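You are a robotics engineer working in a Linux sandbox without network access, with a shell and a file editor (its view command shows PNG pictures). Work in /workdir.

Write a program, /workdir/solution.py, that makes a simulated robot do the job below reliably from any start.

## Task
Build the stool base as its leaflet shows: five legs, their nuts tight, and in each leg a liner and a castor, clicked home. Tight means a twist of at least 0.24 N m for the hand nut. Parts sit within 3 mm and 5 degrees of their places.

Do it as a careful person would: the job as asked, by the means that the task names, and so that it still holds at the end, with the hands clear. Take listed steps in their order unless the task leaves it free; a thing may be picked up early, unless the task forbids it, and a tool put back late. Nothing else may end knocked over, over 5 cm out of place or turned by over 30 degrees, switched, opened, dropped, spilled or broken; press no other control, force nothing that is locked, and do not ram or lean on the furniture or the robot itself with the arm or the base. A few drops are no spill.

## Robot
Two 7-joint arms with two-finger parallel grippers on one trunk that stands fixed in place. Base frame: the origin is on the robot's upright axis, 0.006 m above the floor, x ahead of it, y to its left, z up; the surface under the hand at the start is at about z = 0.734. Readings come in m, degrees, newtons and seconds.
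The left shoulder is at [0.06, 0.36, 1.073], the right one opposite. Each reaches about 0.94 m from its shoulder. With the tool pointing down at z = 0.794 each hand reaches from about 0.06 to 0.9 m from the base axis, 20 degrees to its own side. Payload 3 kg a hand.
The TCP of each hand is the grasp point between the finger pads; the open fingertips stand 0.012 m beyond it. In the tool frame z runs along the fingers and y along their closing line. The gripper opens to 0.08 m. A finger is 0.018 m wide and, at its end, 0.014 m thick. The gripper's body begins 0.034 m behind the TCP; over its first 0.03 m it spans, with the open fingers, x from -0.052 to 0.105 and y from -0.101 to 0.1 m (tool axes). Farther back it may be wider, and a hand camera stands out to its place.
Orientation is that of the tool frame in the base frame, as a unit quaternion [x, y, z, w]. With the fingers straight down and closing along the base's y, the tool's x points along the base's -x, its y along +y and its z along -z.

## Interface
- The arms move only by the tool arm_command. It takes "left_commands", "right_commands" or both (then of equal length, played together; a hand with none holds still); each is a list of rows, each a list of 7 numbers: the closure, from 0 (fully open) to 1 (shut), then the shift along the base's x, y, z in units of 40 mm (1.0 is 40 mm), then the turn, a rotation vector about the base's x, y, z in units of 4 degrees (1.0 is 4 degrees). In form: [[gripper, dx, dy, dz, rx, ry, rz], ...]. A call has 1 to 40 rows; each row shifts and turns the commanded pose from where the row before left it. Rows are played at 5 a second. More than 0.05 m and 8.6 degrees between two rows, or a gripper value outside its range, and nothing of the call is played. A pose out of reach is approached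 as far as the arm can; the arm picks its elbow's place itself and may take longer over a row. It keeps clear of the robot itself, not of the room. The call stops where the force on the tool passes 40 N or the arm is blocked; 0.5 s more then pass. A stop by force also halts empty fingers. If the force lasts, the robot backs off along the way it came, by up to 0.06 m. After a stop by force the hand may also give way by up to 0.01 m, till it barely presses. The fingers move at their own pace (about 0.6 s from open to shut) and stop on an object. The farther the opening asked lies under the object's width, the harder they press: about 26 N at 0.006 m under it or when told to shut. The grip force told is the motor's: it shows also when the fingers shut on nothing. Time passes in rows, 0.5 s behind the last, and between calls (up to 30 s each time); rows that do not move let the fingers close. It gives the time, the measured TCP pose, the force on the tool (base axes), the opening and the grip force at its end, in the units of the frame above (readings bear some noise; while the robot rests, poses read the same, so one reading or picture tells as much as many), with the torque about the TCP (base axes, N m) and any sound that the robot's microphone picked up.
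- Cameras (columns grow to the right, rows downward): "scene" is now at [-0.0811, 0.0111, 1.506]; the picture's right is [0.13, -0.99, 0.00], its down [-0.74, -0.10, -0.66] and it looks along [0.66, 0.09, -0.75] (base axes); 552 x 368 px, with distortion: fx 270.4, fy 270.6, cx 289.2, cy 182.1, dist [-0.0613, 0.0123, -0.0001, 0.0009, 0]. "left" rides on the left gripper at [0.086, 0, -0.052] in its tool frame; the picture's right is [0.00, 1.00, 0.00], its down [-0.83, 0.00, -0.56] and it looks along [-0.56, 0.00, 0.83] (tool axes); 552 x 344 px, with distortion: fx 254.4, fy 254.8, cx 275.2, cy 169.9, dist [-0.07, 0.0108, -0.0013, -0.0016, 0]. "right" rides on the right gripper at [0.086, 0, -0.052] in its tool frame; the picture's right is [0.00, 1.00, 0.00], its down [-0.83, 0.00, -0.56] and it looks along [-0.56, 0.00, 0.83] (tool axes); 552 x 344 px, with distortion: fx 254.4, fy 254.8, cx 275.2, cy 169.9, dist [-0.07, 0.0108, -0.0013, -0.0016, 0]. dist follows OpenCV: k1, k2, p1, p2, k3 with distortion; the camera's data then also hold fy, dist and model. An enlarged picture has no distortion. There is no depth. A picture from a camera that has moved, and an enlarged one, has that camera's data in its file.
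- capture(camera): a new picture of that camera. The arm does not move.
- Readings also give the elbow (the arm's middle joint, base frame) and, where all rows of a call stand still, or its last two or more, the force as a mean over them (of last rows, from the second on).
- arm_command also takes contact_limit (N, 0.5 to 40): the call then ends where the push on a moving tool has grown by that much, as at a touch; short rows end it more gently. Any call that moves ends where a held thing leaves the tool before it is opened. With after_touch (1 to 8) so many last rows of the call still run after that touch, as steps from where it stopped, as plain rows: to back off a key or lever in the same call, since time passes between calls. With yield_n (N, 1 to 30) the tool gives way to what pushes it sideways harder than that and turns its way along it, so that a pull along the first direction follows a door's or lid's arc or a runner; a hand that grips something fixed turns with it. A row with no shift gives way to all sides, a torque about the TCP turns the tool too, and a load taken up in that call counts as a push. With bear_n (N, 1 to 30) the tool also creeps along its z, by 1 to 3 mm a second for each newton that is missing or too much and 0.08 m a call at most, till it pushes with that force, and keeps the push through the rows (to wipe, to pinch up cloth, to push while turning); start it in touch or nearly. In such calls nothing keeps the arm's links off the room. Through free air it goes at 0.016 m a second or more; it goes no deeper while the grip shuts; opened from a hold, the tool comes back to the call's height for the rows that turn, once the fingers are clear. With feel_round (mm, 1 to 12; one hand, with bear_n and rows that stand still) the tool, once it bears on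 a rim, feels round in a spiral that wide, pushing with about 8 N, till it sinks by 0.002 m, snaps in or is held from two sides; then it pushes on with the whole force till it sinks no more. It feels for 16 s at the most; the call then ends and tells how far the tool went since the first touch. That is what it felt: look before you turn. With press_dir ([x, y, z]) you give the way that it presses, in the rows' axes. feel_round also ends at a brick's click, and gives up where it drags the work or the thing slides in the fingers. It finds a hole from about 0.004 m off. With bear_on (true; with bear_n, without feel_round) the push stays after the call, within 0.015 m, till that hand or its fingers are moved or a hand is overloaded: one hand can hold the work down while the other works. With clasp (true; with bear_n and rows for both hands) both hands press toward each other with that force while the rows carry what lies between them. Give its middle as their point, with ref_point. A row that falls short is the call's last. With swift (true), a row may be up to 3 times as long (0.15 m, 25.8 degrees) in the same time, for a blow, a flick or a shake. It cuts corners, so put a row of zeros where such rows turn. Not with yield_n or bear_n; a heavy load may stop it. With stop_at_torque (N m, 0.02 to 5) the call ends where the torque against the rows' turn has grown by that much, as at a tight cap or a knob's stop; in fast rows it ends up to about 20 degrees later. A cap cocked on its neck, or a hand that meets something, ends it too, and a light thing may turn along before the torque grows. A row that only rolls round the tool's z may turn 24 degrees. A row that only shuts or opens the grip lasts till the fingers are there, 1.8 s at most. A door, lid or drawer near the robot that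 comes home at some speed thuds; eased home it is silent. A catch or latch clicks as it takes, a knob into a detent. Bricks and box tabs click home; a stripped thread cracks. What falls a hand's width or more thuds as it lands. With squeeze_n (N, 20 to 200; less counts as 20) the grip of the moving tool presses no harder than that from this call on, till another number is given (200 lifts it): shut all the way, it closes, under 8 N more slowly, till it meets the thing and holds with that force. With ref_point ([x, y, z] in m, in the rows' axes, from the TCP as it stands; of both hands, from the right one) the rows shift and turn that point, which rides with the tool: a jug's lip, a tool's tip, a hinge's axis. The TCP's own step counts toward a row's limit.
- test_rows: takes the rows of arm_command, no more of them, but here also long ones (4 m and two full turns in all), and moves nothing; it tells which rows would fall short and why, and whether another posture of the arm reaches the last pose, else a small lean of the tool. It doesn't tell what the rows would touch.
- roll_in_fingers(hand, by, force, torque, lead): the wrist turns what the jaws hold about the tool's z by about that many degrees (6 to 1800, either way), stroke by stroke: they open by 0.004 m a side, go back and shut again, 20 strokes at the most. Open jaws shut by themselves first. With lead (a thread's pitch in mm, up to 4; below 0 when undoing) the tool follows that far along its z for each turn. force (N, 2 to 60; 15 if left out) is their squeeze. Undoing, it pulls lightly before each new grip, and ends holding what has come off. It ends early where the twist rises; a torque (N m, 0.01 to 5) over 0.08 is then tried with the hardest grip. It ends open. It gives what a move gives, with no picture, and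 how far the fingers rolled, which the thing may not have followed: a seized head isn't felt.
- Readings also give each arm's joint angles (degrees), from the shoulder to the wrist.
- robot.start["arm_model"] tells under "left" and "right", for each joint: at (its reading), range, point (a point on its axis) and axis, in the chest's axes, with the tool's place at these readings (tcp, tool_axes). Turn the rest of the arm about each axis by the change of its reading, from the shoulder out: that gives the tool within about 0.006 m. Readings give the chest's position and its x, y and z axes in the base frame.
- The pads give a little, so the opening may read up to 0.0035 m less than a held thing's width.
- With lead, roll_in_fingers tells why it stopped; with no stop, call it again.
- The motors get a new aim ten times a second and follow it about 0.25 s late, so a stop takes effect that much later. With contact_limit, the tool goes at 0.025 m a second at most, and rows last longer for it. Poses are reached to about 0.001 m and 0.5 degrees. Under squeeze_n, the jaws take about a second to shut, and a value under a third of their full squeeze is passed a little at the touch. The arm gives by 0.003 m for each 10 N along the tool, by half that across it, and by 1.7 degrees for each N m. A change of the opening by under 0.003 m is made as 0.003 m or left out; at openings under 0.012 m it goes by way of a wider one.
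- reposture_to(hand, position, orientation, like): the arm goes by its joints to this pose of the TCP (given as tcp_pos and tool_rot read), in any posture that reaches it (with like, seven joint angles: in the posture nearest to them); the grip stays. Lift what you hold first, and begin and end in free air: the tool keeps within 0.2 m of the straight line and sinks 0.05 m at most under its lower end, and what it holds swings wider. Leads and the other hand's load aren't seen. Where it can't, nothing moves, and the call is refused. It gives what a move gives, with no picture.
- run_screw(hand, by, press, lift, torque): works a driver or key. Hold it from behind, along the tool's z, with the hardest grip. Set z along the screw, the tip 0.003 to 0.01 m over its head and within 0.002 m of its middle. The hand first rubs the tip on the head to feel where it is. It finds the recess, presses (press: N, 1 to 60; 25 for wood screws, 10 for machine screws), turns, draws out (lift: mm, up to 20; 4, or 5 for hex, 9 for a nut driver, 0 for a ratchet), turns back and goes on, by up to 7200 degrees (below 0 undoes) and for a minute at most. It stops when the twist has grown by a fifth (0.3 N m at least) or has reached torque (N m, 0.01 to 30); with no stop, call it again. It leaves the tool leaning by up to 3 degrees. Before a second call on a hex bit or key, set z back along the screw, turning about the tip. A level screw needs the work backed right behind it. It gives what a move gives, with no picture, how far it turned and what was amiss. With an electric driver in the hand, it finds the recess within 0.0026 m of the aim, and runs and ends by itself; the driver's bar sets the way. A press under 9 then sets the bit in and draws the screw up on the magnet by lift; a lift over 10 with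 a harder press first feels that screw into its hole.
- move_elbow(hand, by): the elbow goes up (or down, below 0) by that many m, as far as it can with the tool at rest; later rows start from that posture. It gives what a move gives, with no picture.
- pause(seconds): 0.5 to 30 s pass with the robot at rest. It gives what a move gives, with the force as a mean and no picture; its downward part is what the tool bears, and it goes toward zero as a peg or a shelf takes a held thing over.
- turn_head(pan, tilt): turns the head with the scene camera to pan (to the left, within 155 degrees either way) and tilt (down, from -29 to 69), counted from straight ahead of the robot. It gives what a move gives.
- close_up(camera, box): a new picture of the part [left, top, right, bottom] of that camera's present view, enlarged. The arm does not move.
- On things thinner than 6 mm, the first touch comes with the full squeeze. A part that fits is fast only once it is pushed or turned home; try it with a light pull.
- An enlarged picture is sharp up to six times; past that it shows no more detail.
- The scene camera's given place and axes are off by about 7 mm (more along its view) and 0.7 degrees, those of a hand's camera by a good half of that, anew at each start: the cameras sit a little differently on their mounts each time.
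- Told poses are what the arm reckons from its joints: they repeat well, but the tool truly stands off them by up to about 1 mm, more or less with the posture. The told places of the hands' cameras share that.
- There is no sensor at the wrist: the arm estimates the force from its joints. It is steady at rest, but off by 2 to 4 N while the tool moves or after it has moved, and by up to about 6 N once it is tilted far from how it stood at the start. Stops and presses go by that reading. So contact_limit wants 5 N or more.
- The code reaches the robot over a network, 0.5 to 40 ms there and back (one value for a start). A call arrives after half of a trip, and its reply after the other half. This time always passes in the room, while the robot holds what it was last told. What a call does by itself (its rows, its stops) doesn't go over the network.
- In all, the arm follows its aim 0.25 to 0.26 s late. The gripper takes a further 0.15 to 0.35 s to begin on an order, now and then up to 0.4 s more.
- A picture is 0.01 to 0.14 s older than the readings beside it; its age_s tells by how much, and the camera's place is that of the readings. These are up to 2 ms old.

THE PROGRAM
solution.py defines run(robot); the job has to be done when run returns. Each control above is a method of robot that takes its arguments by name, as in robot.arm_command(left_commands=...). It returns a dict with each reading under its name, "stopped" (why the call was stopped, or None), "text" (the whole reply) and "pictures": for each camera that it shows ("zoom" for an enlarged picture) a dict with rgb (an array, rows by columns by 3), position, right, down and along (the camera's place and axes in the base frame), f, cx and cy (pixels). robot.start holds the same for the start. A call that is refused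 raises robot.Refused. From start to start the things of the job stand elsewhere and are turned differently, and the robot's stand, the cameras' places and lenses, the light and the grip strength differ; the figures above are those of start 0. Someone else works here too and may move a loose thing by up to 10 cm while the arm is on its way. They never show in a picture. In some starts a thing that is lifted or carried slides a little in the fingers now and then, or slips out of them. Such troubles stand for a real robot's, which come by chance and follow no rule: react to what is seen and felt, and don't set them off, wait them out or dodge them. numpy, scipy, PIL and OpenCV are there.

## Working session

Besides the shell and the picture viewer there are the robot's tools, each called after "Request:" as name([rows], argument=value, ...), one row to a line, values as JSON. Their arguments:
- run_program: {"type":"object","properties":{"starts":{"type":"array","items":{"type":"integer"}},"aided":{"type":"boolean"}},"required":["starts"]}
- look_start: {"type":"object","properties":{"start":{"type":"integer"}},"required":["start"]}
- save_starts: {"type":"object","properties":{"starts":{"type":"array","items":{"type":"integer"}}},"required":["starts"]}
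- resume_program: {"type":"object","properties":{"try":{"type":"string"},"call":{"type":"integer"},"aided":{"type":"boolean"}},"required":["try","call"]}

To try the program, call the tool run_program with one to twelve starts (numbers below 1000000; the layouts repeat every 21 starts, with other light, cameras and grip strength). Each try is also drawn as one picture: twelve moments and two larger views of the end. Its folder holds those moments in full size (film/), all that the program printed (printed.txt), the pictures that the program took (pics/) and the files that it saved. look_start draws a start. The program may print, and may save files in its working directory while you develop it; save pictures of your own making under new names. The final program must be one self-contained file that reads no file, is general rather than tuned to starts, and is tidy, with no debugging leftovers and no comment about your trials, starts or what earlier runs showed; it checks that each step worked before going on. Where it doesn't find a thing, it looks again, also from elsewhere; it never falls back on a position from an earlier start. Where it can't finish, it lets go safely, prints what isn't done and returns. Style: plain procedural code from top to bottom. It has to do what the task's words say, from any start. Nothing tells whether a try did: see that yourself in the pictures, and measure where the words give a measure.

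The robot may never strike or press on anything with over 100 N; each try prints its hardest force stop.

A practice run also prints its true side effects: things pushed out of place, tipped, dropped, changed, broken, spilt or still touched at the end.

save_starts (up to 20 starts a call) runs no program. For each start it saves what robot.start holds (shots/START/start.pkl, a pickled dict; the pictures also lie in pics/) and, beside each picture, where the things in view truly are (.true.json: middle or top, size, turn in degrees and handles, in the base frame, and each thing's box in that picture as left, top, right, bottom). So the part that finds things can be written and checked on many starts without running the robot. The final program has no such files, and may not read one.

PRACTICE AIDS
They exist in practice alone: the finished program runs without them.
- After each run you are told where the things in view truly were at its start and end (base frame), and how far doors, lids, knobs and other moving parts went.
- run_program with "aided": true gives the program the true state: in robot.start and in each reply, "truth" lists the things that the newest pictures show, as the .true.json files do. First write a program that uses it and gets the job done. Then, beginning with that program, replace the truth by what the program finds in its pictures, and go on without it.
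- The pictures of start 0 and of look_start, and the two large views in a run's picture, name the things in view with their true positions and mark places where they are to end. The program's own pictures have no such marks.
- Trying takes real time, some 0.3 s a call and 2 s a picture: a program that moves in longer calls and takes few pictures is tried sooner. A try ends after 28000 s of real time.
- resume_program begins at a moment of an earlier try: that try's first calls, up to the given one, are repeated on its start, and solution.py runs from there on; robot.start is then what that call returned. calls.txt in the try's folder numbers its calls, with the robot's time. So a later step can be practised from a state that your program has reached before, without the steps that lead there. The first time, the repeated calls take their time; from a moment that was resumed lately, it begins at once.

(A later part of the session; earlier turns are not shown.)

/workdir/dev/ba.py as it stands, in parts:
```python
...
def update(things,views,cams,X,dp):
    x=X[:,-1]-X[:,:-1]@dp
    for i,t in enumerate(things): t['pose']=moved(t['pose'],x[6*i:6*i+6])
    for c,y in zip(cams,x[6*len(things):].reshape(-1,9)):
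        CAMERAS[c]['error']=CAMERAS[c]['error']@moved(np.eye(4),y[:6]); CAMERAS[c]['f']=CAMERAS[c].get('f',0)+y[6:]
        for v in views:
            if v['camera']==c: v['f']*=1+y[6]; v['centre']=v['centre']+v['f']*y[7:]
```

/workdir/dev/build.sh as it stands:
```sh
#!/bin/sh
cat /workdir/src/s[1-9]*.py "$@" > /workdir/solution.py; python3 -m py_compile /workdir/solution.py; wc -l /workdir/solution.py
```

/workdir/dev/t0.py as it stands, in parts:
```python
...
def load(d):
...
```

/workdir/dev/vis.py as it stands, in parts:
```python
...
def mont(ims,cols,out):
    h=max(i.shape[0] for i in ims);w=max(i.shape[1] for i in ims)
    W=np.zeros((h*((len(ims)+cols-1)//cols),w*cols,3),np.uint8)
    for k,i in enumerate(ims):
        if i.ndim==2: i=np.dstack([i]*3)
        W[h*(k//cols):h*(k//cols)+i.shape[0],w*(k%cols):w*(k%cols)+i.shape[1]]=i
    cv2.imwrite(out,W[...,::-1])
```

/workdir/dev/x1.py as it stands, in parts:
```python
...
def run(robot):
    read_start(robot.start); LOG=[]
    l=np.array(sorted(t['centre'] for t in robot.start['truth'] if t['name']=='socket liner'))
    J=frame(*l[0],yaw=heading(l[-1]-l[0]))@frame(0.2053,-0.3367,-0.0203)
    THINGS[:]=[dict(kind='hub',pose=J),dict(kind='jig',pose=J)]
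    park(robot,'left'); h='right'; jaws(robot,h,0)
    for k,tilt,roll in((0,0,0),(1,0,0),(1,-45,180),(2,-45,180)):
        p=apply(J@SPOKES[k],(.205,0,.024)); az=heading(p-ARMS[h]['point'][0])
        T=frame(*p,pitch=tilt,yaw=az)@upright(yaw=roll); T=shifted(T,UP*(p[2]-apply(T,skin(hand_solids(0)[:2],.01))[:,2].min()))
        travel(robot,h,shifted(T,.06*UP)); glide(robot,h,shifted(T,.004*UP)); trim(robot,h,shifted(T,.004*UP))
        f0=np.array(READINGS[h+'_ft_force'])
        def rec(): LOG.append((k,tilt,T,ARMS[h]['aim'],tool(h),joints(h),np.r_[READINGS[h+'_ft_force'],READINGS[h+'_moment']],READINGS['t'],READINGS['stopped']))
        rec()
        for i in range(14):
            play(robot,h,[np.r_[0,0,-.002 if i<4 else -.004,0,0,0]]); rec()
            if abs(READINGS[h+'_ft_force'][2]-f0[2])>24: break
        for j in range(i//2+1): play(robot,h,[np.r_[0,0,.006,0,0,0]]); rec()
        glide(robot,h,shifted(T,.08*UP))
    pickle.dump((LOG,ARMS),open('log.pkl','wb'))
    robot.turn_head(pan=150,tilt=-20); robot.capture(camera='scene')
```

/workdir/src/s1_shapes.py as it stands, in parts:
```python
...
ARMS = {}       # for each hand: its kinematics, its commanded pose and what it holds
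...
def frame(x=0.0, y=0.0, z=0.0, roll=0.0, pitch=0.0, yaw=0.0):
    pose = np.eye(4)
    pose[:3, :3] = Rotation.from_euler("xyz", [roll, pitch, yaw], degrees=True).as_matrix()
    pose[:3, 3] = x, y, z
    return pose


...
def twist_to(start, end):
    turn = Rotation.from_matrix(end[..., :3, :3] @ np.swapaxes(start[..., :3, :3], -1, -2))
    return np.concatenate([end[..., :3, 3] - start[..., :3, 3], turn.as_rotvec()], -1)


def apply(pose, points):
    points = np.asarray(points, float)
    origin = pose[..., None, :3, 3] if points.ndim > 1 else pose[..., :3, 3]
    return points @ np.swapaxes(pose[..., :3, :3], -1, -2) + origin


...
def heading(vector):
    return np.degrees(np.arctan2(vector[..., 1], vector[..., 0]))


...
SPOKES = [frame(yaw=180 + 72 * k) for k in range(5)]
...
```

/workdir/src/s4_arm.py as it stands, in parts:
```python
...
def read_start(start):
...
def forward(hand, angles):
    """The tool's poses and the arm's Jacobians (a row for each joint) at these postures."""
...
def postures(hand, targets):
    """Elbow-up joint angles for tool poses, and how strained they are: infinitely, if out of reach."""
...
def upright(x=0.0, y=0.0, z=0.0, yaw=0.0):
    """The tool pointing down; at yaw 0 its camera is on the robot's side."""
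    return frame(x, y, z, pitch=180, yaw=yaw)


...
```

View /tmp/a.png

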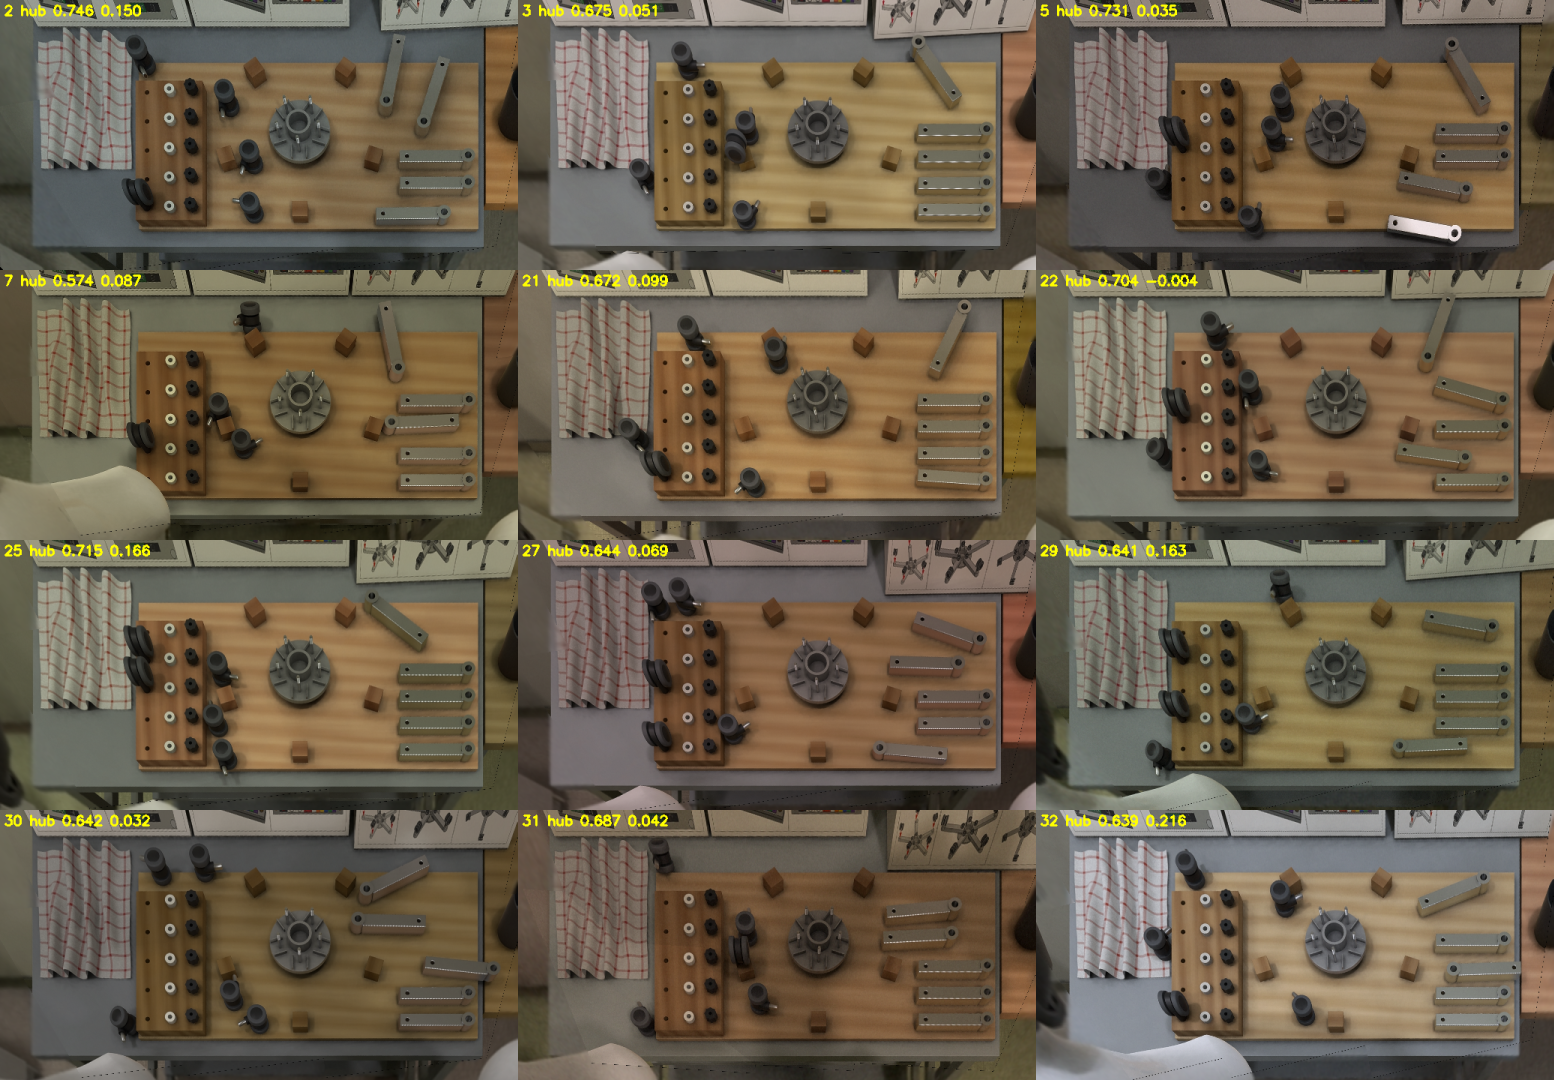

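View /tmp/b.png

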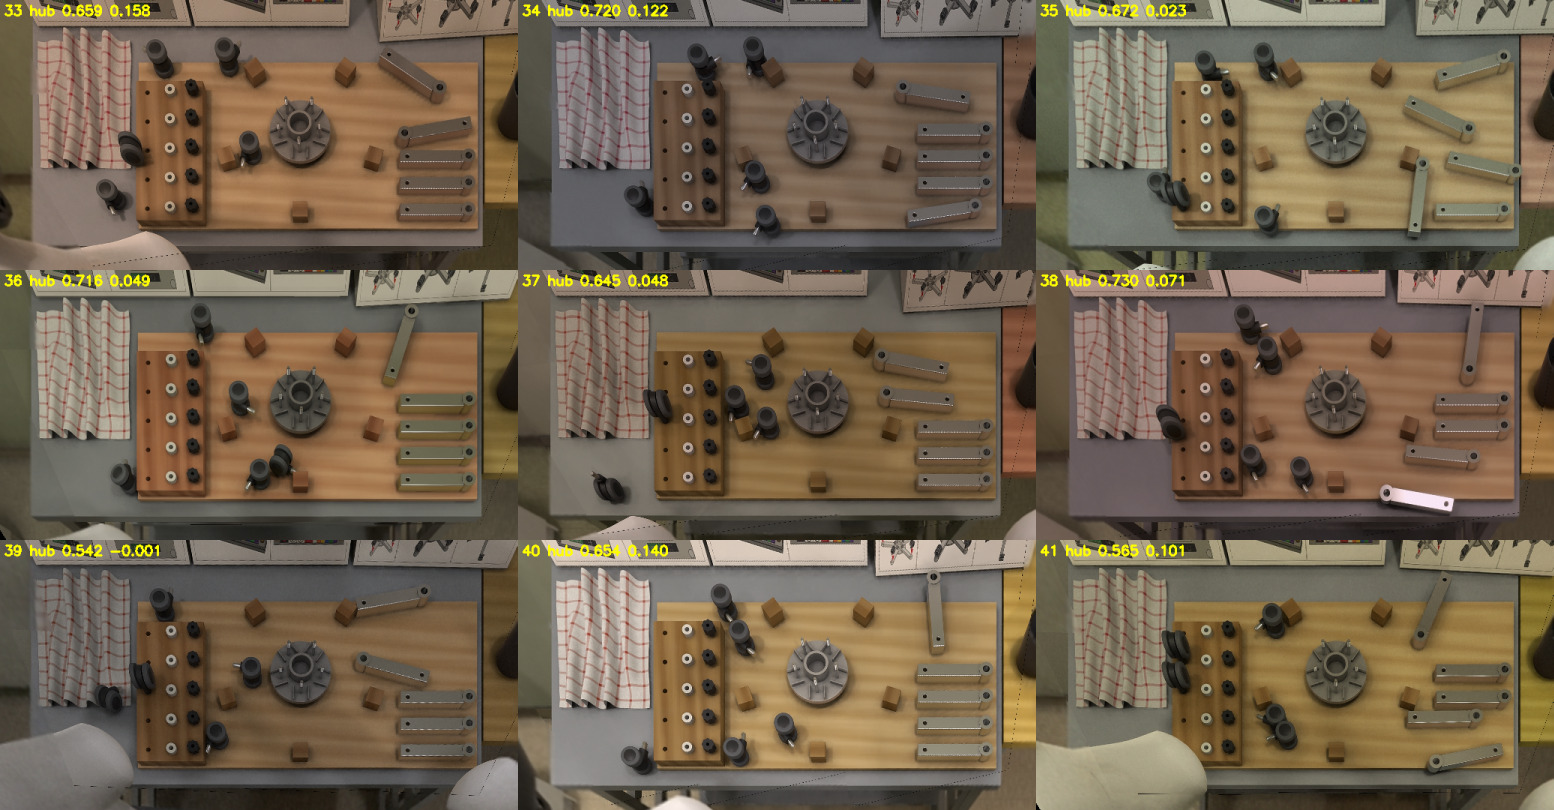

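```bash
cd /workdir/dev && ls ../shots | head -30; cat > v2.py <<'E'
exec(open('t0.py').read())
S=pickle.load(open('../shots/1/start.pkl','rb')); read_start(S)
H=pickle.load(open('hubs.pkl','rb')); print(H[1])
J=frame(*H[1][:3],yaw=H[1][3]); h='right'
for k,tilt,roll in((0,0,0),(1,0,0),(1,-45,180),(2,-45,180),(2,-45,0),(2,-45,90),(2,-45,-90),(2,-45,150),(2,-45,-150),(1,0,180)):
    p=apply(J@SPOKES[k],(.205,0,.024)); az=heading(p-ARMS[h]['point'][0])
    T=frame(*p,pitch=tilt,yaw=az)@upright(yaw=roll)
    print(k,tilt,roll,postures(h,T[None]))
print(ARMS[h]['axis'],ARMS[h]['point'],ARMS[h]['range'])
E
python3 v2.py; cat ../runs/015_start1/calls.txt | cut -c1-220| tail -30; cat ../runs/015_start1/printed.txt | tail
```

```text
0
1
10
11
12
13
14
15
16
17
18
19
2
20
21
22
23
24
25
26
27
28
29
3
30
31
32
33
34
35
(np.float64(0.702672339147983), np.float64(-0.003773301272338936), np.float64(0.759), np.float64(-0.05275628177203623))
0 0 0 (array([[ 39.16,  31.36,  -0.  , 122.84,   0.  ,  25.8 ,  -0.  ]]), array([0.]))
1 0 0 (array([[ 15.57,  35.5 ,   0.  , 114.71,   0.  ,  29.79,  -0.  ]]), array([0.]))
1 -45 180 (array([[  17.63,   41.44,   -2.43,  133.59,   -1.5 ,  -20.  , -177.53]]), array([inf]))
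2 -45 180 (array([[  15.56,   68.91,   -0.02,   71.29,   -5.55,   -5.22, -174.95]]), array([1.02]))
2 -45 0 (array([[16.44, 68.89,  0.01, 71.39,  1.53, -5.28, -1.39]]), array([1.02]))
2 -45 90 (array([[ 16.05,  68.89,  -0.  ,  71.38,  -1.55,  -5.27, -88.59]]), array([1.02]))
2 -45 -90 (array([[16.94, 68.91,  0.02, 71.3 ,  5.55, -5.23, 84.95]]), array([1.02]))
2 -45 150 (array([[  15.76,   68.9 ,   -0.02,   71.33,   -3.96,   -5.24, -146.39]]), array([1.02]))
2 -45 -150 (array([[  15.3 ,   68.93,   -0.02,   71.22,   -7.64,   -5.19, -203.05]]), array([2.34]))
1 0 180 (array([[  15.57,   35.51,    0.  ,  114.68,    0.  ,   29.8 , -180.  ]]), array([0.]))
[[ 0.    0.    1.  ]
 [-0.1   1.    0.  ]
 [-0.1  -0.01  1.  ]
 [-0.14  0.99 -0.  ]
 [ 0.89  0.12 -0.44]
 [-0.14  0.99 -0.  ]
 [ 0.   -0.   -1.  ]] [[ 0.06 -0.36  1.07]
 [ 0.06 -0.36  1.07]
 [ 0.03 -0.36  1.39]
 [ 0.11 -0.35  1.4 ]
 [ 0.49 -0.3   1.3 ]
 [ 0.49 -0.3   1.3 ]
 [ 0.58 -0.29  1.19]] [[-164.  164.]
 [ -99.   99.]
 [-164.  164.]
 [   6.  174.]
 [-164.  164.]
 [ -33.  179.]
 [-209.  119.]]
4 7.2 s arm_command
5 7.9 s arm_command
6 8.7 s arm_command
7 9.4 s arm_command
8 10.1 s arm_command
9 10.8 s arm_command
10 11.6 s arm_command
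11 12.3 s arm_command
12 13.0 s arm_command
13 13.8 s arm_command
14 14.5 s arm_command
15 15.2 s arm_command
16 15.9 s arm_command
17 17.5 s arm_command
18 19.7 s reposture_to
19 21.0 s arm_command
20 21.7 s arm_command
21 23.2 s arm_command
22 23.9 s arm_command
23 24.7 s arm_command
24 25.4 s arm_command
25 26.1 s arm_command
26 26.9 s arm_command
27 27.6 s arm_command
28 28.3 s arm_command
29 29.0 s arm_command
30 29.8 s arm_command
31 30.5 s arm_command
32 31.2 s arm_command
33 32.8 s arm_command
  File "<frozen runpy>", line 203, in _run_module_as_main
  File "<frozen runpy>", line 88, in _run_code
  File "solution.py", line 727, in run
    travel(robot,h,shifted(T,.06*UP)); glide(robot,h,shifted(T,.004*UP)); trim(robot,h,shifted(T,.004*UP))
    ~~~~~~^^^^^^^^^^^^^^^^^^^^^^^^^^^
  File "solution.py", line 666, in travel
    raise Setback(f"a pose is out of the {hand} arm's reach")
<run_path>.Setback: a pose is out of the right arm's reach
```

```bash
cd /workdir/dev && sed -i 's/((0,0,0),(1,0,0),(1,-45,180),(2,-45,180))/((0,0,0),(1,-25,180),(2,-45,180),(2,-35,140))/' x1.py && sh build.sh x1.py
```

```text
737 /workdir/solution.py
```

Request:
run_program(starts=[1], aided=true)

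```text
start 1: the program ran to its end; ended at 64 s after 64 calls; force stops 0; side effects: none; picture: runs/016_start1/film.png
truly, at the start (base frame, m): stool leg middle [0.479, -0.354, 0.771], turned -93.0 degrees; socket liner middle [0.517, 0.343, 0.779], turned -93.0 degrees; stool leg middle [0.553, -0.255, 0.771], turned -101.0 degrees; socket liner middle [0.593, 0.339, 0.779], turned -93.0 degrees; stool leg middle [0.619, -0.362, 0.771], turned -93.0 degrees; socket liner middle [0.669, 0.335, 0.779], turned -93.0 degrees; stool leg middle [0.711, -0.364, 0.771], turned -109.0 degrees; socket liner middle [0.745, 0.331, 0.779], turned -93.0 degrees; stool leg middle [0.881, -0.281, 0.771], turned 157.0 degrees; socket liner middle [0.82, 0.327, 0.779], turned -93.0 degrees; hand nut middle [0.514, 0.285, 0.792], turned -93.0 degrees; new castor middle [0.541, 0.192, 0.782], turned -138.0 degrees; hand nut middle [0.59, 0.28, 0.792], turned -93.0 degrees; new castor middle [0.609, 0.47, 0.774], turned 86.0 degrees; hand nut middle [0.666, 0.276, 0.792], turned -93.0 degrees; new castor middle [0.686, 0.397, 0.801], turned -93.0 degrees
truly, at the end (base frame, m): stool leg middle [0.48, -0.354, 0.771], turned -93.0 degrees; socket liner middle [0.517, 0.343, 0.779], turned -93.0 degrees; stool leg middle [0.553, -0.255, 0.771], turned -101.0 degrees; socket liner middle [0.593, 0.339, 0.779], turned -93.0 degrees; stool leg middle [0.619, -0.362, 0.771], turned -93.0 degrees; socket liner middle [0.669, 0.335, 0.779], turned -93.0 degrees; stool leg middle [0.711, -0.364, 0.771], turned -109.0 degrees; socket liner middle [0.745, 0.331, 0.779], turned -93.0 degrees; stool leg middle [0.881, -0.281, 0.771], turned 157.0 degrees;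 socket liner middle [0.821, 0.327, 0.779], turned -93.0 degrees; hand nut middle [0.514, 0.285, 0.792], turned -93.0 degrees; new castor middle [0.541, 0.192, 0.782], turned -138.0 degrees; hand nut middle [0.59, 0.28, 0.792], turned -93.0 degrees; new castor middle [0.609, 0.47, 0.774], turned 87.0 degrees; hand nut middle [0.666, 0.276, 0.792], turned -93.0 degrees; new castor middle [0.687, 0.397, 0.801], turned -93.0 degrees
```

```bash
cd /workdir/dev && cat > v3.py <<'E'
exec(open('t0.py').read())
LOG,A=pickle.load(open('../runs/016_start1/log.pkl','rb')); ARMS.update(A); h='right'
last=None; X=[];Y=[]
for k,tilt,T,aim,t,q,F,tt,st in LOG:
    if (k,tilt)!=last: F0=F; last=(k,tilt); print(k,tilt,q); e0=twist_to(aim,t)
    e=twist_to(aim,t)-e0; d=twist_to(T,t)
    Jm=forward(h,q[None])[1][0]; tau=Jm@(F-F0)
    print(np.r_[twist_to(T,aim)[2]*1000,d[:3]*1000,np.degrees(d[3:])],(F-F0))
    if F[2]-F0[2]>3: X.append((Jm*tau[:,None]).T*np.array([1,1,1,.2,.2,.2])[:,None]); Y.append(e*[1,1,1,.2,.2,.2])
from scipy.optimize import nnls
c,r=nnls(np.vstack(X),np.concatenate(Y)); print(1/c,r/np.sqrt(len(Y)*6)*1000)
E
python3 v3.py
```

```text
0 0 [ 40.5  30.2  -0.5 121.3   0.2  28.7  -0.3]
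[ 3.76  0.36  0.75  4.2  -0.25  0.03  0.28] [0. 0. 0. 0. 0. 0.]
[ 1.76  0.06  0.75  1.8  -0.15  0.07  0.28] [ 0.4  -0.3   0.3   0.02  0.03  0.08]
[-0.24  0.16  0.75  1.4  -0.15  0.07  0.28] [-0.8  -1.9   3.6   0.13 -0.01  0.08]
[-2.24  0.16  0.75  1.4  -0.04  0.11  0.28] [-2.1  -3.2   7.2   0.14 -0.03  0.06]
[-4.24  0.16  0.75  1.4  -0.    0.    0.28] [-3.6  -4.8  11.9   0.15 -0.03  0.08]
[-8.24  0.16  0.75  1.4  -0.    0.    0.28] [-6.5  -7.5  20.9   0.13  0.05  0.09]
[-12.24   0.16   0.75   1.4   -0.     0.     0.28] [ -9.5  -10.2   30.     0.07   0.1    0.08]
[-6.24  0.16  0.75  1.4  -0.    0.    0.28] [-5.7  -6.8  18.5   0.14  0.02  0.08]
[-0.24  0.16  0.75  1.4  -0.15  0.07  0.28] [-1.5  -2.8   5.4   0.13 -0.03  0.09]
[ 5.76  0.16  0.55  5.7  -0.15  0.07  0.28] [ 0.6   0.8   0.   -0.23  0.09 -0.02]
1 -25 [  16.5   32.2   -1.2  131.2   -4.5   -8.4 -175.9]
[ 4.   -0.22  0.11  3.92 -0.16  0.02  0.01] [0. 0. 0. 0. 0. 0.]
[ 2.   -0.12  0.01  1.52 -0.16  0.02  0.01] [-1.   -0.5  -1.4   0.   -0.17 -0.02]
[ 0.   -0.12  0.11  1.12 -0.16  0.02  0.01] [-1.2  -0.8   0.6   0.01 -0.16  0.02]
[-2.   -0.12  0.11  1.12 -0.12 -0.23  0.01] [-2.4  -1.4   4.7   0.03 -0.14  0.01]
[-4.   -0.12  0.11  1.12 -0.12 -0.23  0.01] [-3.7  -2.    8.6   0.05 -0.11  0.02]
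[-8.   -0.12  0.11  1.12  0.   -0.32  0.04] [-6.3  -3.   16.7   0.02 -0.04  0.04]
[-12.    -0.12   0.01   1.12   0.02  -0.43   0.03] [-9.   -3.8  24.5   0.03  0.02  0.01]
[-6.   -0.12  0.11  1.12 -0.01 -0.21  0.04] [-5.   -2.4  12.1   0.03 -0.07  0.02]
[ 0.   -0.02  0.11  1.12 -0.14 -0.09  0.  ] [-0.9  -0.9   0.9   0.02 -0.18  0.02]
[ 6.   -0.12 -0.09  5.52 -0.16  0.02  0.01] [-1.5  -0.9  -1.4   0.03 -0.2  -0.14]
2 -45 [  14.6   64.9    0.2   76.2   -7.3   -6.2 -173.7]
[ 4.   -0.12  0.13  4.05  0.22 -0.08  0.24] [0. 0. 0. 0. 0. 0.]
[ 2.   -0.42  0.13  2.05  0.16 -0.08  0.09] [ 1.2   0.1   0.3  -0.02  0.18  0.01]
[ 0.   -0.32  0.03  1.25  0.14 -0.24  0.2 ] [-0.2  -0.6   2.7   0.01  0.1   0.04]
[-2.   -0.32  0.13  1.25  0.24 -0.22  0.25] [-1.3  -1.    5.1  -0.01  0.11  0.06]
[-4.   -0.32  0.13  1.25  0.3  -0.32  0.14] [-2.5  -1.4   7.8  -0.01  0.11  0.04]
[-8.    1.38  0.93  1.35  0.34 -0.58  0.14] [ 0.9  -1.5  11.9   0.11  0.07  0.1 ]
[-12.     1.98   0.53   0.95   0.51  -1.07   0.19] [ 0.4  -0.5  15.9   0.03 -0.09 -0.01]
[-16.     2.48   0.73   0.95   0.55  -1.32   0.19] [ 1.   -1.2  22.4   0.08  0.    0.09]
[-20.     3.28   1.33   0.95   0.6   -1.68   0.19] [ 0.9  -1.2  27.5   0.02 -0.04  0.09]
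[-14.     2.08   1.53   1.35   0.55  -1.32   0.19] [ 0.6  -0.6  20.    0.05 -0.09  0.  ]
[-8.    1.78 -0.57  1.35  0.36 -0.72  0.15] [ 0.9   0.1  12.7   0.05  0.13 -0.03]
[-2.    0.58 -0.77  1.35  0.3  -0.32  0.14] [ 0.1  -0.5   4.7   0.11  0.05  0.01]
[ 4.    0.08 -0.17  4.05  0.12 -0.09  0.19] [ 0.   -2.1  -0.9   0.23 -0.04  0.  ]
2 -35 [  15.2   62.7    0.7   73.5   -1.9    8.7 -138.4]
[ 4.03 -0.22  0.03  4.05  0.2  -0.04 -0.17] [0. 0. 0. 0. 0. 0.]
[ 2.03 -0.12  0.23  1.55  0.17 -0.05 -0.06] [-0.4  -0.9   1.    0.06  0.09  0.11]
[ 0.03 -0.12  0.23  1.05  0.07 -0.12 -0.21] [-1.3  -1.8   2.9   0.07  0.11  0.16]
[-1.97 -0.12  0.23  1.05  0.07 -0.12 -0.21] [-2.1  -2.1   6.    0.03  0.13  0.16]
[-3.97 -0.22  0.23  1.05  0.05 -0.23 -0.23] [-3.4  -2.4   8.8   0.    0.17  0.16]
[-7.97 -0.22  0.23  1.05  0.14 -0.3  -0.12] [-6.   -3.2  14.4  -0.01  0.24  0.16]
[-11.97  -0.22   0.23   1.05   0.04  -0.37  -0.27] [-8.6  -3.8  20.2  -0.07  0.3   0.14]
[-15.97  -0.22   0.23   1.05   0.1   -0.51  -0.15] [-10.8   -4.4   26.    -0.11   0.37   0.12]
[-9.97 -0.22  0.23  1.05  0.14 -0.3  -0.12] [-7.   -3.4  17.6  -0.04  0.27  0.15]
[-3.97 -0.12  0.23  1.05  0.05 -0.23 -0.23] [-3.2  -2.5   9.    0.02  0.16  0.14]
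[ 2.03 -0.32  0.33  1.35  0.07 -0.03 -0.09] [-0.7  -1.8   0.9   0.08  0.07  0.17]
[ 8.03 -0.12  0.23  8.15  0.07 -0.12 -0.21] [-0.1  -0.6  -0.1   0.    0.12  0.11]
[   inf 952.      inf    inf    inf    inf 108.18] 1.3941791460648374/workdir/dev/v3.py:11: RuntimeWarning: divide by zero encountered in divide
  c,r=nnls(np.vstack(X),np.concatenate(Y)); print(1/c,r/np.sqrt(len(Y)*6)*1000)
```

```bash
cd /workdir && cat dev/e5.py dev/e6.py | cut -c1-200; for d in runs/00[789]* runs/010*; do echo == $d; wc -l $d/printed.txt; done; grep -h -i "roll\|twist\|torque" runs/00[5-9]*/printed.txt runs/010*/printed.txt | cut -c1-420 | head -20
```

```text
O=np.array([0.6721,0.0996,0.7462]); YAW=np.degrees(-0.0735)
def B(x,y,z): return O+Rz(YAW)@[x,y,z]
def polar(r,a,z): return B(r*np.cos(np.radians(a)),r*np.sin(np.radians(a)),z)
up=lambda z:np.array([0,0,z])
def still(h,n): return [[G[h],0,0,0,0,0,0]]*n
def near(o,p):
    print('   truth',[(t['name'],(Rz(-YAW)@(np.array(t['centre'])-O)*1000).round().tolist(),t['yaw'],t['tilt']) for t in o['truth'] if np.linalg.norm(np.array(t['centre'])-p)<0.06])
def run(robot):
    note(robot.start)
    h='right'; a=np.degrees(-1.6458)
    g=np.array([0.5862,-0.1774,O[2]+0.015])+Rz(a)@[0.075,0,0]
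    grip(robot,h,0.05)
    move(robot,h,g+up(0.08),ori(a)); snap(robot,h)
    move(robot,h,g,ori(a),step=0.015); show(h,'at leg')
    grip(robot,h,0); show(h,'gripped'); snap(robot,h)
    move(robot,h,g+up(0.09),ori(a),step=0.015); show(h,'lifted'); snap(robot,h)
    t=polar(0.055+0.075,252,0.024+0.015); R=ori(252+YAW)
    move(robot,h,t+up(0.066),R); move(robot,h,t+up(0.040),R,step=0.01); show(h,'over '+str(t)); snap(robot,h)
    move(robot,h,t-up(0.003),R,step=0.004,contact_limit=7); show(h,'down'); 
    cmd(robot,h,still(h,5),bear_n=8); show(h,'bear')
    grip(robot,h,0.05); move(robot,h,t+up(0.08),R,step=0.02); near(snap(robot,h),t)
    move(robot,h,[0.45,-0.35,1.0],ori(0))
    h='left'; R=ori(YAW)
    grip(robot,h,0.046)
    g=B(-0.2028,0.2775,0.024+0.014); R=ori(YAW-90)
    move(robot,h,g+up(0.08),R); snap(robot,h); move(robot,h,g,R,step=0.015); show(h,'at nut')
    grip(robot,h,0); show(h,'gripped'); snap(robot,h)
    move(robot,h,g+up(0.08),R,step=0.015); show(h,'lifted')
    t=polar(0.055,252,0.044+0.014); R=ori(YAW-20)
    move(robot,h,t+up(0.06),R); move(robot,h,t+up(0.022),R,step=0.01); show(h,'over '+str(t)); snap(robot,h)
    move(robot,h,t,R,step=0.003,contact_limit=6); show(h,'down')
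    cmd(robot,h,still(h,5),bear_n=6); show(h,'bear'); near(snap(robot,h),t)
    for i in range(4):
        o=note(robot.roll_in_fingers(hand=h,by=1800,torque=0.32,lead=1.25)); show(h,'roll'); near(snap(robot,h),t); print(S['left_joint angles'])
        if 'twist' in o['text']: break
    AIM[h]=None; G[h]=1-S[h+'_opening']/0.08
    move(robot,h,t+up(0.08),None,step=0.02)
    grip(robot,h,0.04)
    g=B(-0.2028+0.076*2,0.3365,0.024+0.013); R=ori(YAW)
    move(robot,h,g+up(0.08),R); snap(robot,h); move(robot,h,g,R,step=0.015); show(h,'at liner')
    grip(robot,h,0); show(h,'gripped'); snap(robot,h)
    move(robot,h,g+up(0.08),R,step=0.015); show(h,'lifted')
    t=polar(0.215,252,0.048+0.013); R=ori(YAW-30)
    move(robot,h,t+up(0.06),R); move(robot,h,t+up(0.022),R,step=0.01); show(h,'over '+str(t)); snap(robot,h)
    move(robot,h,t,R,step=0.003,contact_limit=6); show(h,'down')
    for f in (6,12,20,28):
        cmd(robot,h,still(h,6),bear_n=f); show(h,'bear')
    grip(robot,h,0.06); move(robot,h,t+up(0.08),R,step=0.02); near(snap(robot,h),t)
    g=B(-0.2028+0.0155,0.399,0.024+0.031); R=ori(YAW)
    move(robot,h,g+up(0.08),R); snap(robot,h); move(robot,h,g,R,step=0.015); show(h,'at castor')
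    grip(robot,h,0); show(h,'gripped'); snap(robot,h)
    move(robot,h,g+up(0.08),R,step=0.01); show(h,'lifted'); snap(robot,h)
    R=ori(YAW-30,-3); t=polar(0.215,252,0.056+0.031)+Rz(YAW-30)@[0.014,0,0]
    move(robot,h,t+up(0.06),R); move(robot,h,t+up(0.028),R,step=0.01); show(h,'over '+str(t)); near(snap(robot,h),t)
    move(robot,h,t,R,step=0.003,contact_limit=6); show(h,'down')
    for f in (6,12,20,28):
        cmd(robot,h,still(h,6),bear_n=f); show(h,'bear')
    grip(robot,h,0.07); move(robot,h,t+up(0.1),R,step=0.02); near(snap(robot,h),t)
    move(robot,h,[0.55,0.2,1.0],ori(0))
    p,R=view_pose([0.55,0.2,1.05],0.4,90,-56); move(robot,'right',p,R); snap(robot,'right',[116,70,436,270],tag='grip'); LOG[-1]['other']=pose('left')
    move(robot,h,[0.55,0.2,1.0],ori(-90)); snap(robot,'right',[116,70,436,270],tag='grip'); LOG[-1]['other']=pose('left')
    move(robot,h,[0.55,0.2,1.0],ori(-179)); snap(robot,'right',[116,70,436,270],tag='grip'); LOG[-1]['other']=pose('left')
    save()
def run(robot):
    note(robot.start); h='left'; G[h]=1
    t=pose(h)[0]; show(h)
    for f in (12,20,28,30,30):
        o=cmd(robot,h,still(h,6),bear_n=f); show(h,'bear'); near(o,t)
    print(o['text'])
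    cmd(robot,h,[[1,0,0,0.008/0.04,0,0,0]]); show(h,'pull')
    for i in range(12):
        o=cmd(robot,h,[[1,0,0,0.001/0.04,0,0,0]]); show(h,'pull')
    near(o,t)
    grip(robot,h,0.07); cmd(robot,h,[[G[h],0,0,0.5,0,0,0]]*4); AIM[h]=None
    t=polar(0.055,252,0.044+0.0145); R=ori(-159+180+45)
    grip(robot,h,0.044)
    move(robot,h,t+up(0.07),R); move(robot,h,t,R,step=0.01); grip(robot,h,0); show(h,'nut'); print(S['left_joint angles'])
    for i in range(25):
        o=cmd(robot,h,[[1,0,0,0,0,0,-0.25 if i<10 else -0.75]]); show(h,'turn')
        if i%4==0: near(o,t)
    near(o,t)
== runs/007_start0
41 runs/007_start0/printed.txt
== runs/008_start0
8 runs/008_start0/printed.txt
== runs/009_start0
48 runs/009_start0/printed.txt
== runs/010_start0
83 runs/010_start0/printed.txt
roll t 109.2 p [0.651  0.0489 0.8091] rv [  0.54   0.82 114.81] F [-0.4, -2.6, -0.4] M [0.09, -0.27, 0.08] open 0.0462 gf 0.1 ['fingers rolled: 1120.0', 'strokes: 7']
roll t 172.8 p [0.6508 0.0491 0.805 ] rv [  0.27  -0.54 114.49] F [0.4, -1.3, 0.3] M [0.01, -0.14, 0.01] open 0.0473 gf 0.1 ['fingers rolled: 900.0', 'strokes: 6']
roll t 208.6 p [0.6509 0.0494 0.8046] rv [  -0.      0.32 -159.02] F [0.6, 1.5, 0.4] M [-0.12, -0.06, 0.2] open 0.0473 gf 0.0 ['fingers rolled: 135.0', 'strokes: 4', 'stopped: the twist at the wrist rose to the torque asked for']
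```

```bash
cd /workdir && grep -h "^turn\|^nut\|truth" runs/009_start0/printed.txt | cut -c1-200 | tail -36; grep -h "truth" runs/007_start0/printed.txt | cut -c1-250; grep -l "^turn" runs/*/printed.txt; ls runs/007_start0/pics | tail -8
```

```text
   truth [('stool leg', [-41.0, -128.0, 36.0], -112.0, 0)]
   truth [('hand nut', [-17.0, -52.0, 62.0], -25.0, 0)]
   truth [('hand nut', [-17.0, -53.0, 58.0], -66.0, 0)]
   truth [('hand nut', [-17.0, -53.0, 55.0], 115.0, 0)]
   truth [('hand nut', [-17.0, -53.0, 54.0], -41.0, 0)]
   truth [('socket liner', [-66.0, -205.0, 45.0], -124.0, 4)]
   truth [('socket liner', [-66.0, -205.0, 45.0], -124.0, 4), ('new castor', [-56.0, -212.0, 96.0], -124.0, 2)]
   truth [('socket liner', [-66.0, -204.0, 44.0], -124.0, 0), ('new castor', [-55.0, -211.0, 75.0], -125.0, 0)]
runs/006_start0/printed.txt
runs/007_start0/printed.txt
runs/010_start0/printed.txt
002_scene.json
002_scene.png
004_right.json
004_right.png
023_left.json
023_left.png
040_left.json
040_left.png
```

```bash
cd /workdir && grep -h "^turn\|^nut\|truth" runs/010_start0/printed.txt | cut -c1-160 | tail -34; ls runs/009_start0/pics/*.png; cd dev; python3 -c "
from vis import *
import glob
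f=sorted(glob.glob('../runs/009_start0/pics/*.png'))
mont([cv2.imread(x)[...,::-1] for x in [f[3],f[5],f[7],f[14],f[-3],f[-2]]],3,'/tmp/a.png')"
```

```text
nut t 289.6 p [0.651  0.0483 0.8046] rv [ 0.12  0.24 66.33] F [2.5, -3.5, 0.8] M [0.18, 0.3, 0.07] open 0.0303 gf 25.8 []
turn t 290.3 p [0.651  0.0483 0.8046] rv [ 0.    0.24 66.01] F [-1.5, -2.5, 0.5] M [0.15, 0.01, 0.61] open 0.0303 gf 25.7 []
   truth 545 [('hand nut', [-17.0, -53.0, 54.0], -41.0, 0)]
turn t 291.1 p [0.651  0.0484 0.8046] rv [ 0.12  0.36 64.93] F [-2.5, -2.2, 0.3] M [0.01, -0.22, 0.52] open 0.0303 gf 25.9 []
turn t 291.8 p [0.651  0.0484 0.8046] rv [ 0.12  0.36 64.27] F [-3.4, -2.1, 1.2] M [0.15, -0.18, 0.37] open 0.0303 gf 25.7 []
turn t 292.5 p [0.651  0.0484 0.8046] rv [ 0.12  0.24 63.03] F [-4.6, -2.8, -0.2] M [0.06, -0.11, 0.64] open 0.0303 gf 25.7 []
turn t 293.2 p [0.6509 0.0485 0.8046] rv [ 0.12  0.24 62.26] F [-4.2, -1.9, 1.0] M [0.1, 0.0, 0.69] open 0.0303 gf 25.9 []
   truth 557 [('hand nut', [-17.0, -53.0, 54.0], -45.0, 0)]
turn t 294.0 p [0.6509 0.0485 0.8046] rv [ 0.12  0.36 61.08] F [-4.8, -1.8, 0.6] M [0.01, -0.2, 0.77] open 0.0303 gf 26.2 []
turn t 294.7 p [0.6509 0.0485 0.8046] rv [ 0.    0.36 60.41] F [-4.5, -1.8, 0.8] M [-0.09, -0.22, 0.75] open 0.0303 gf 26.4 []
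turn t 295.4 p [0.6509 0.0486 0.8046] rv [ 0.12  0.24 59.08] F [-5.3, 0.3, 0.9] M [0.1, -0.39, 0.53] open 0.0303 gf 25.8 []
turn t 296.1 p [0.6507 0.0489 0.8046] rv [ 0.12  0.48 58.  ] F [-5.6, 0.9, 1.9] M [-0.21, -0.3, 0.55] open 0.0303 gf 26.3 []
   truth 569 [('hand nut', [-17.0, -53.0, 54.0], -47.0, 0)]
turn t 296.9 p [0.6507 0.049  0.8046] rv [ 0.12  0.24 56.97] F [-3.5, -1.3, 1.4] M [-0.14, -0.03, 0.56] open 0.0306 gf 26.6 []
turn t 297.6 p [0.651  0.0493 0.8046] rv [ 0.24  0.36 53.74] F [-3.9, 1.3, 2.5] M [-0.01, -0.11, 0.41] open 0.0309 gf 25.8 []
turn t 298.3 p [0.6511 0.0495 0.8044] rv [ 0.24  0.24 51.08] F [-5.3, 0.5, 2.2] M [-0.19, -0.2, 0.54] open 0.0309 gf 26.1 []
turn t 299.1 p [0.6514 0.0498 0.8044] rv [ 0.35  0.24 47.8 ] F [-1.3, 1.3, 1.3] M [0.08, 0.18, 0.47] open 0.0313 gf 25.9 []
   truth 579 [('hand nut', [-17.0, -53.0, 54.0], -48.0, 0)]
turn t 299.8 p [0.6509 0.0492 0.8044] rv [ 0.35  0.12 44.67] F [0.0, 1.8, 1.1] M [0.07, 0.25, 0.32] open 0.0313 gf 26.0 []
turn t 300.5 p [0.6506 0.0485 0.8044] rv [ 0.12  0.35 41.47] F [-5.4, 2.8, 2.2] M [-0.1, -0.09, 0.28] open 0.0313 gf 26.1 []
turn t 302.0 p [0.6511 0.0489 0.8044] rv [ 0.12  0.23 38.28] F [-6.1, 1.9, -0.1] M [0.1, -0.31, 0.36] open 0.0313 gf 26.1 []
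turn t 302.7 p [0.6514 0.0491 0.8046] rv [ 0.23  0.23 35.17] F [-5.7, 3.3, 0.8] M [-0.07, -0.37, 0.13] open 0.0313 gf 26.6 []
   truth 592 [('hand nut', [-17.0, -53.0, 54.0], -48.0, 0)]
turn t 303.4 p [0.6514 0.049  0.8046] rv [ 0.23 -0.12 32.41] F [-4.4, 2.3, 0.1] M [-0.1, -0.39, 0.3] open 0.0309 gf 26.1 []
turn t 304.1 p [0.6519 0.0493 0.8049] rv [ 0.35 -0.12 29.43] F [-3.2, 2.5, 0.3] M [-0.11, 0.03, 0.3] open 0.0306 gf 26.1 []
turn t 304.9 p [0.6514 0.049  0.8049] rv [ 0.23  0.   26.24] F [-2.1, 4.2, 0.5] M [-0.39, -0.12, 0.29] open 0.0303 gf 25.6 []
turn t 305.6 p [0.6513 0.0489 0.8046] rv [ 0.12  0.12 23.9 ] F [-6.6, 4.0, 0.6] M [-0.41, -0.41, 0.48] open 0.0303 gf 25.8 []
   truth 602 [('hand nut', [-17.0, -53.0, 54.0], -48.0, 0)]
turn t 306.3 p [0.6518 0.0491 0.8047] rv [ 0.23  0.23 20.87] F [-3.0, 2.0, 0.5] M [-0.29, -0.08, 0.54] open 0.0303 gf 26.0 []
turn t 307.1 p [0.652  0.049  0.8047] rv [ 0.35  0.23 18.06] F [-1.2, 1.0, -0.6] M [-0.18, -0.12, 0.45] open 0.0306 gf 25.9 []
turn t 307.8 p [0.6519 0.049  0.8048] rv [ 0.    0.23 14.93] F [-2.4, 2.5, 0.3] M [0.15, -0.11, 0.51] open 0.0309 gf 26.1 []
turn t 308.5 p [0.6516 0.0489 0.8049] rv [ 0.11  0.23 11.82] F [-5.0, 3.6, 0.2] M [-0.11, -0.24, 0.66] open 0.0313 gf 25.7 []
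   truth 611 [('hand nut', [-17.0, -53.0, 54.0], -49.0, 0)]
   truth 611 [('hand nut', [-17.0, -53.0, 54.0], -49.0, 0)]
runs/009_start0/pics/000_left.png
runs/009_start0/pics/000_right.png
runs/009_start0/pics/000_scene.png
runs/009_start0/pics/003_right.png
runs/009_start0/pics/007_right.png
runs/009_start0/pics/009_right.png
runs/009_start0/pics/013_right.png
runs/009_start0/pics/019_right.png
runs/009_start0/pics/024_left.png
runs/009_start0/pics/028_left.png
runs/009_start0/pics/033_left.png
runs/009_start0/pics/036_left.png
runs/009_start0/pics/039_left.png
runs/009_start0/pics/042_left.png
runs/009_start0/pics/045_left.png
runs/009_start0/pics/049_left.png
runs/009_start0/pics/052_left.png
runs/009_start0/pics/057_left.png
runs/009_start0/pics/066_left.png
runs/009_start0/pics/068_left.png
runs/009_start0/pics/072_left.png
runs/009_start0/pics/074_left.png
runs/009_start0/pics/077_left.png
runs/009_start0/pics/086_left.png
runs/009_start0/pics/089_zoom.png
runs/009_start0/pics/092_zoom.png
runs/009_start0/pics/094_zoom.png
```

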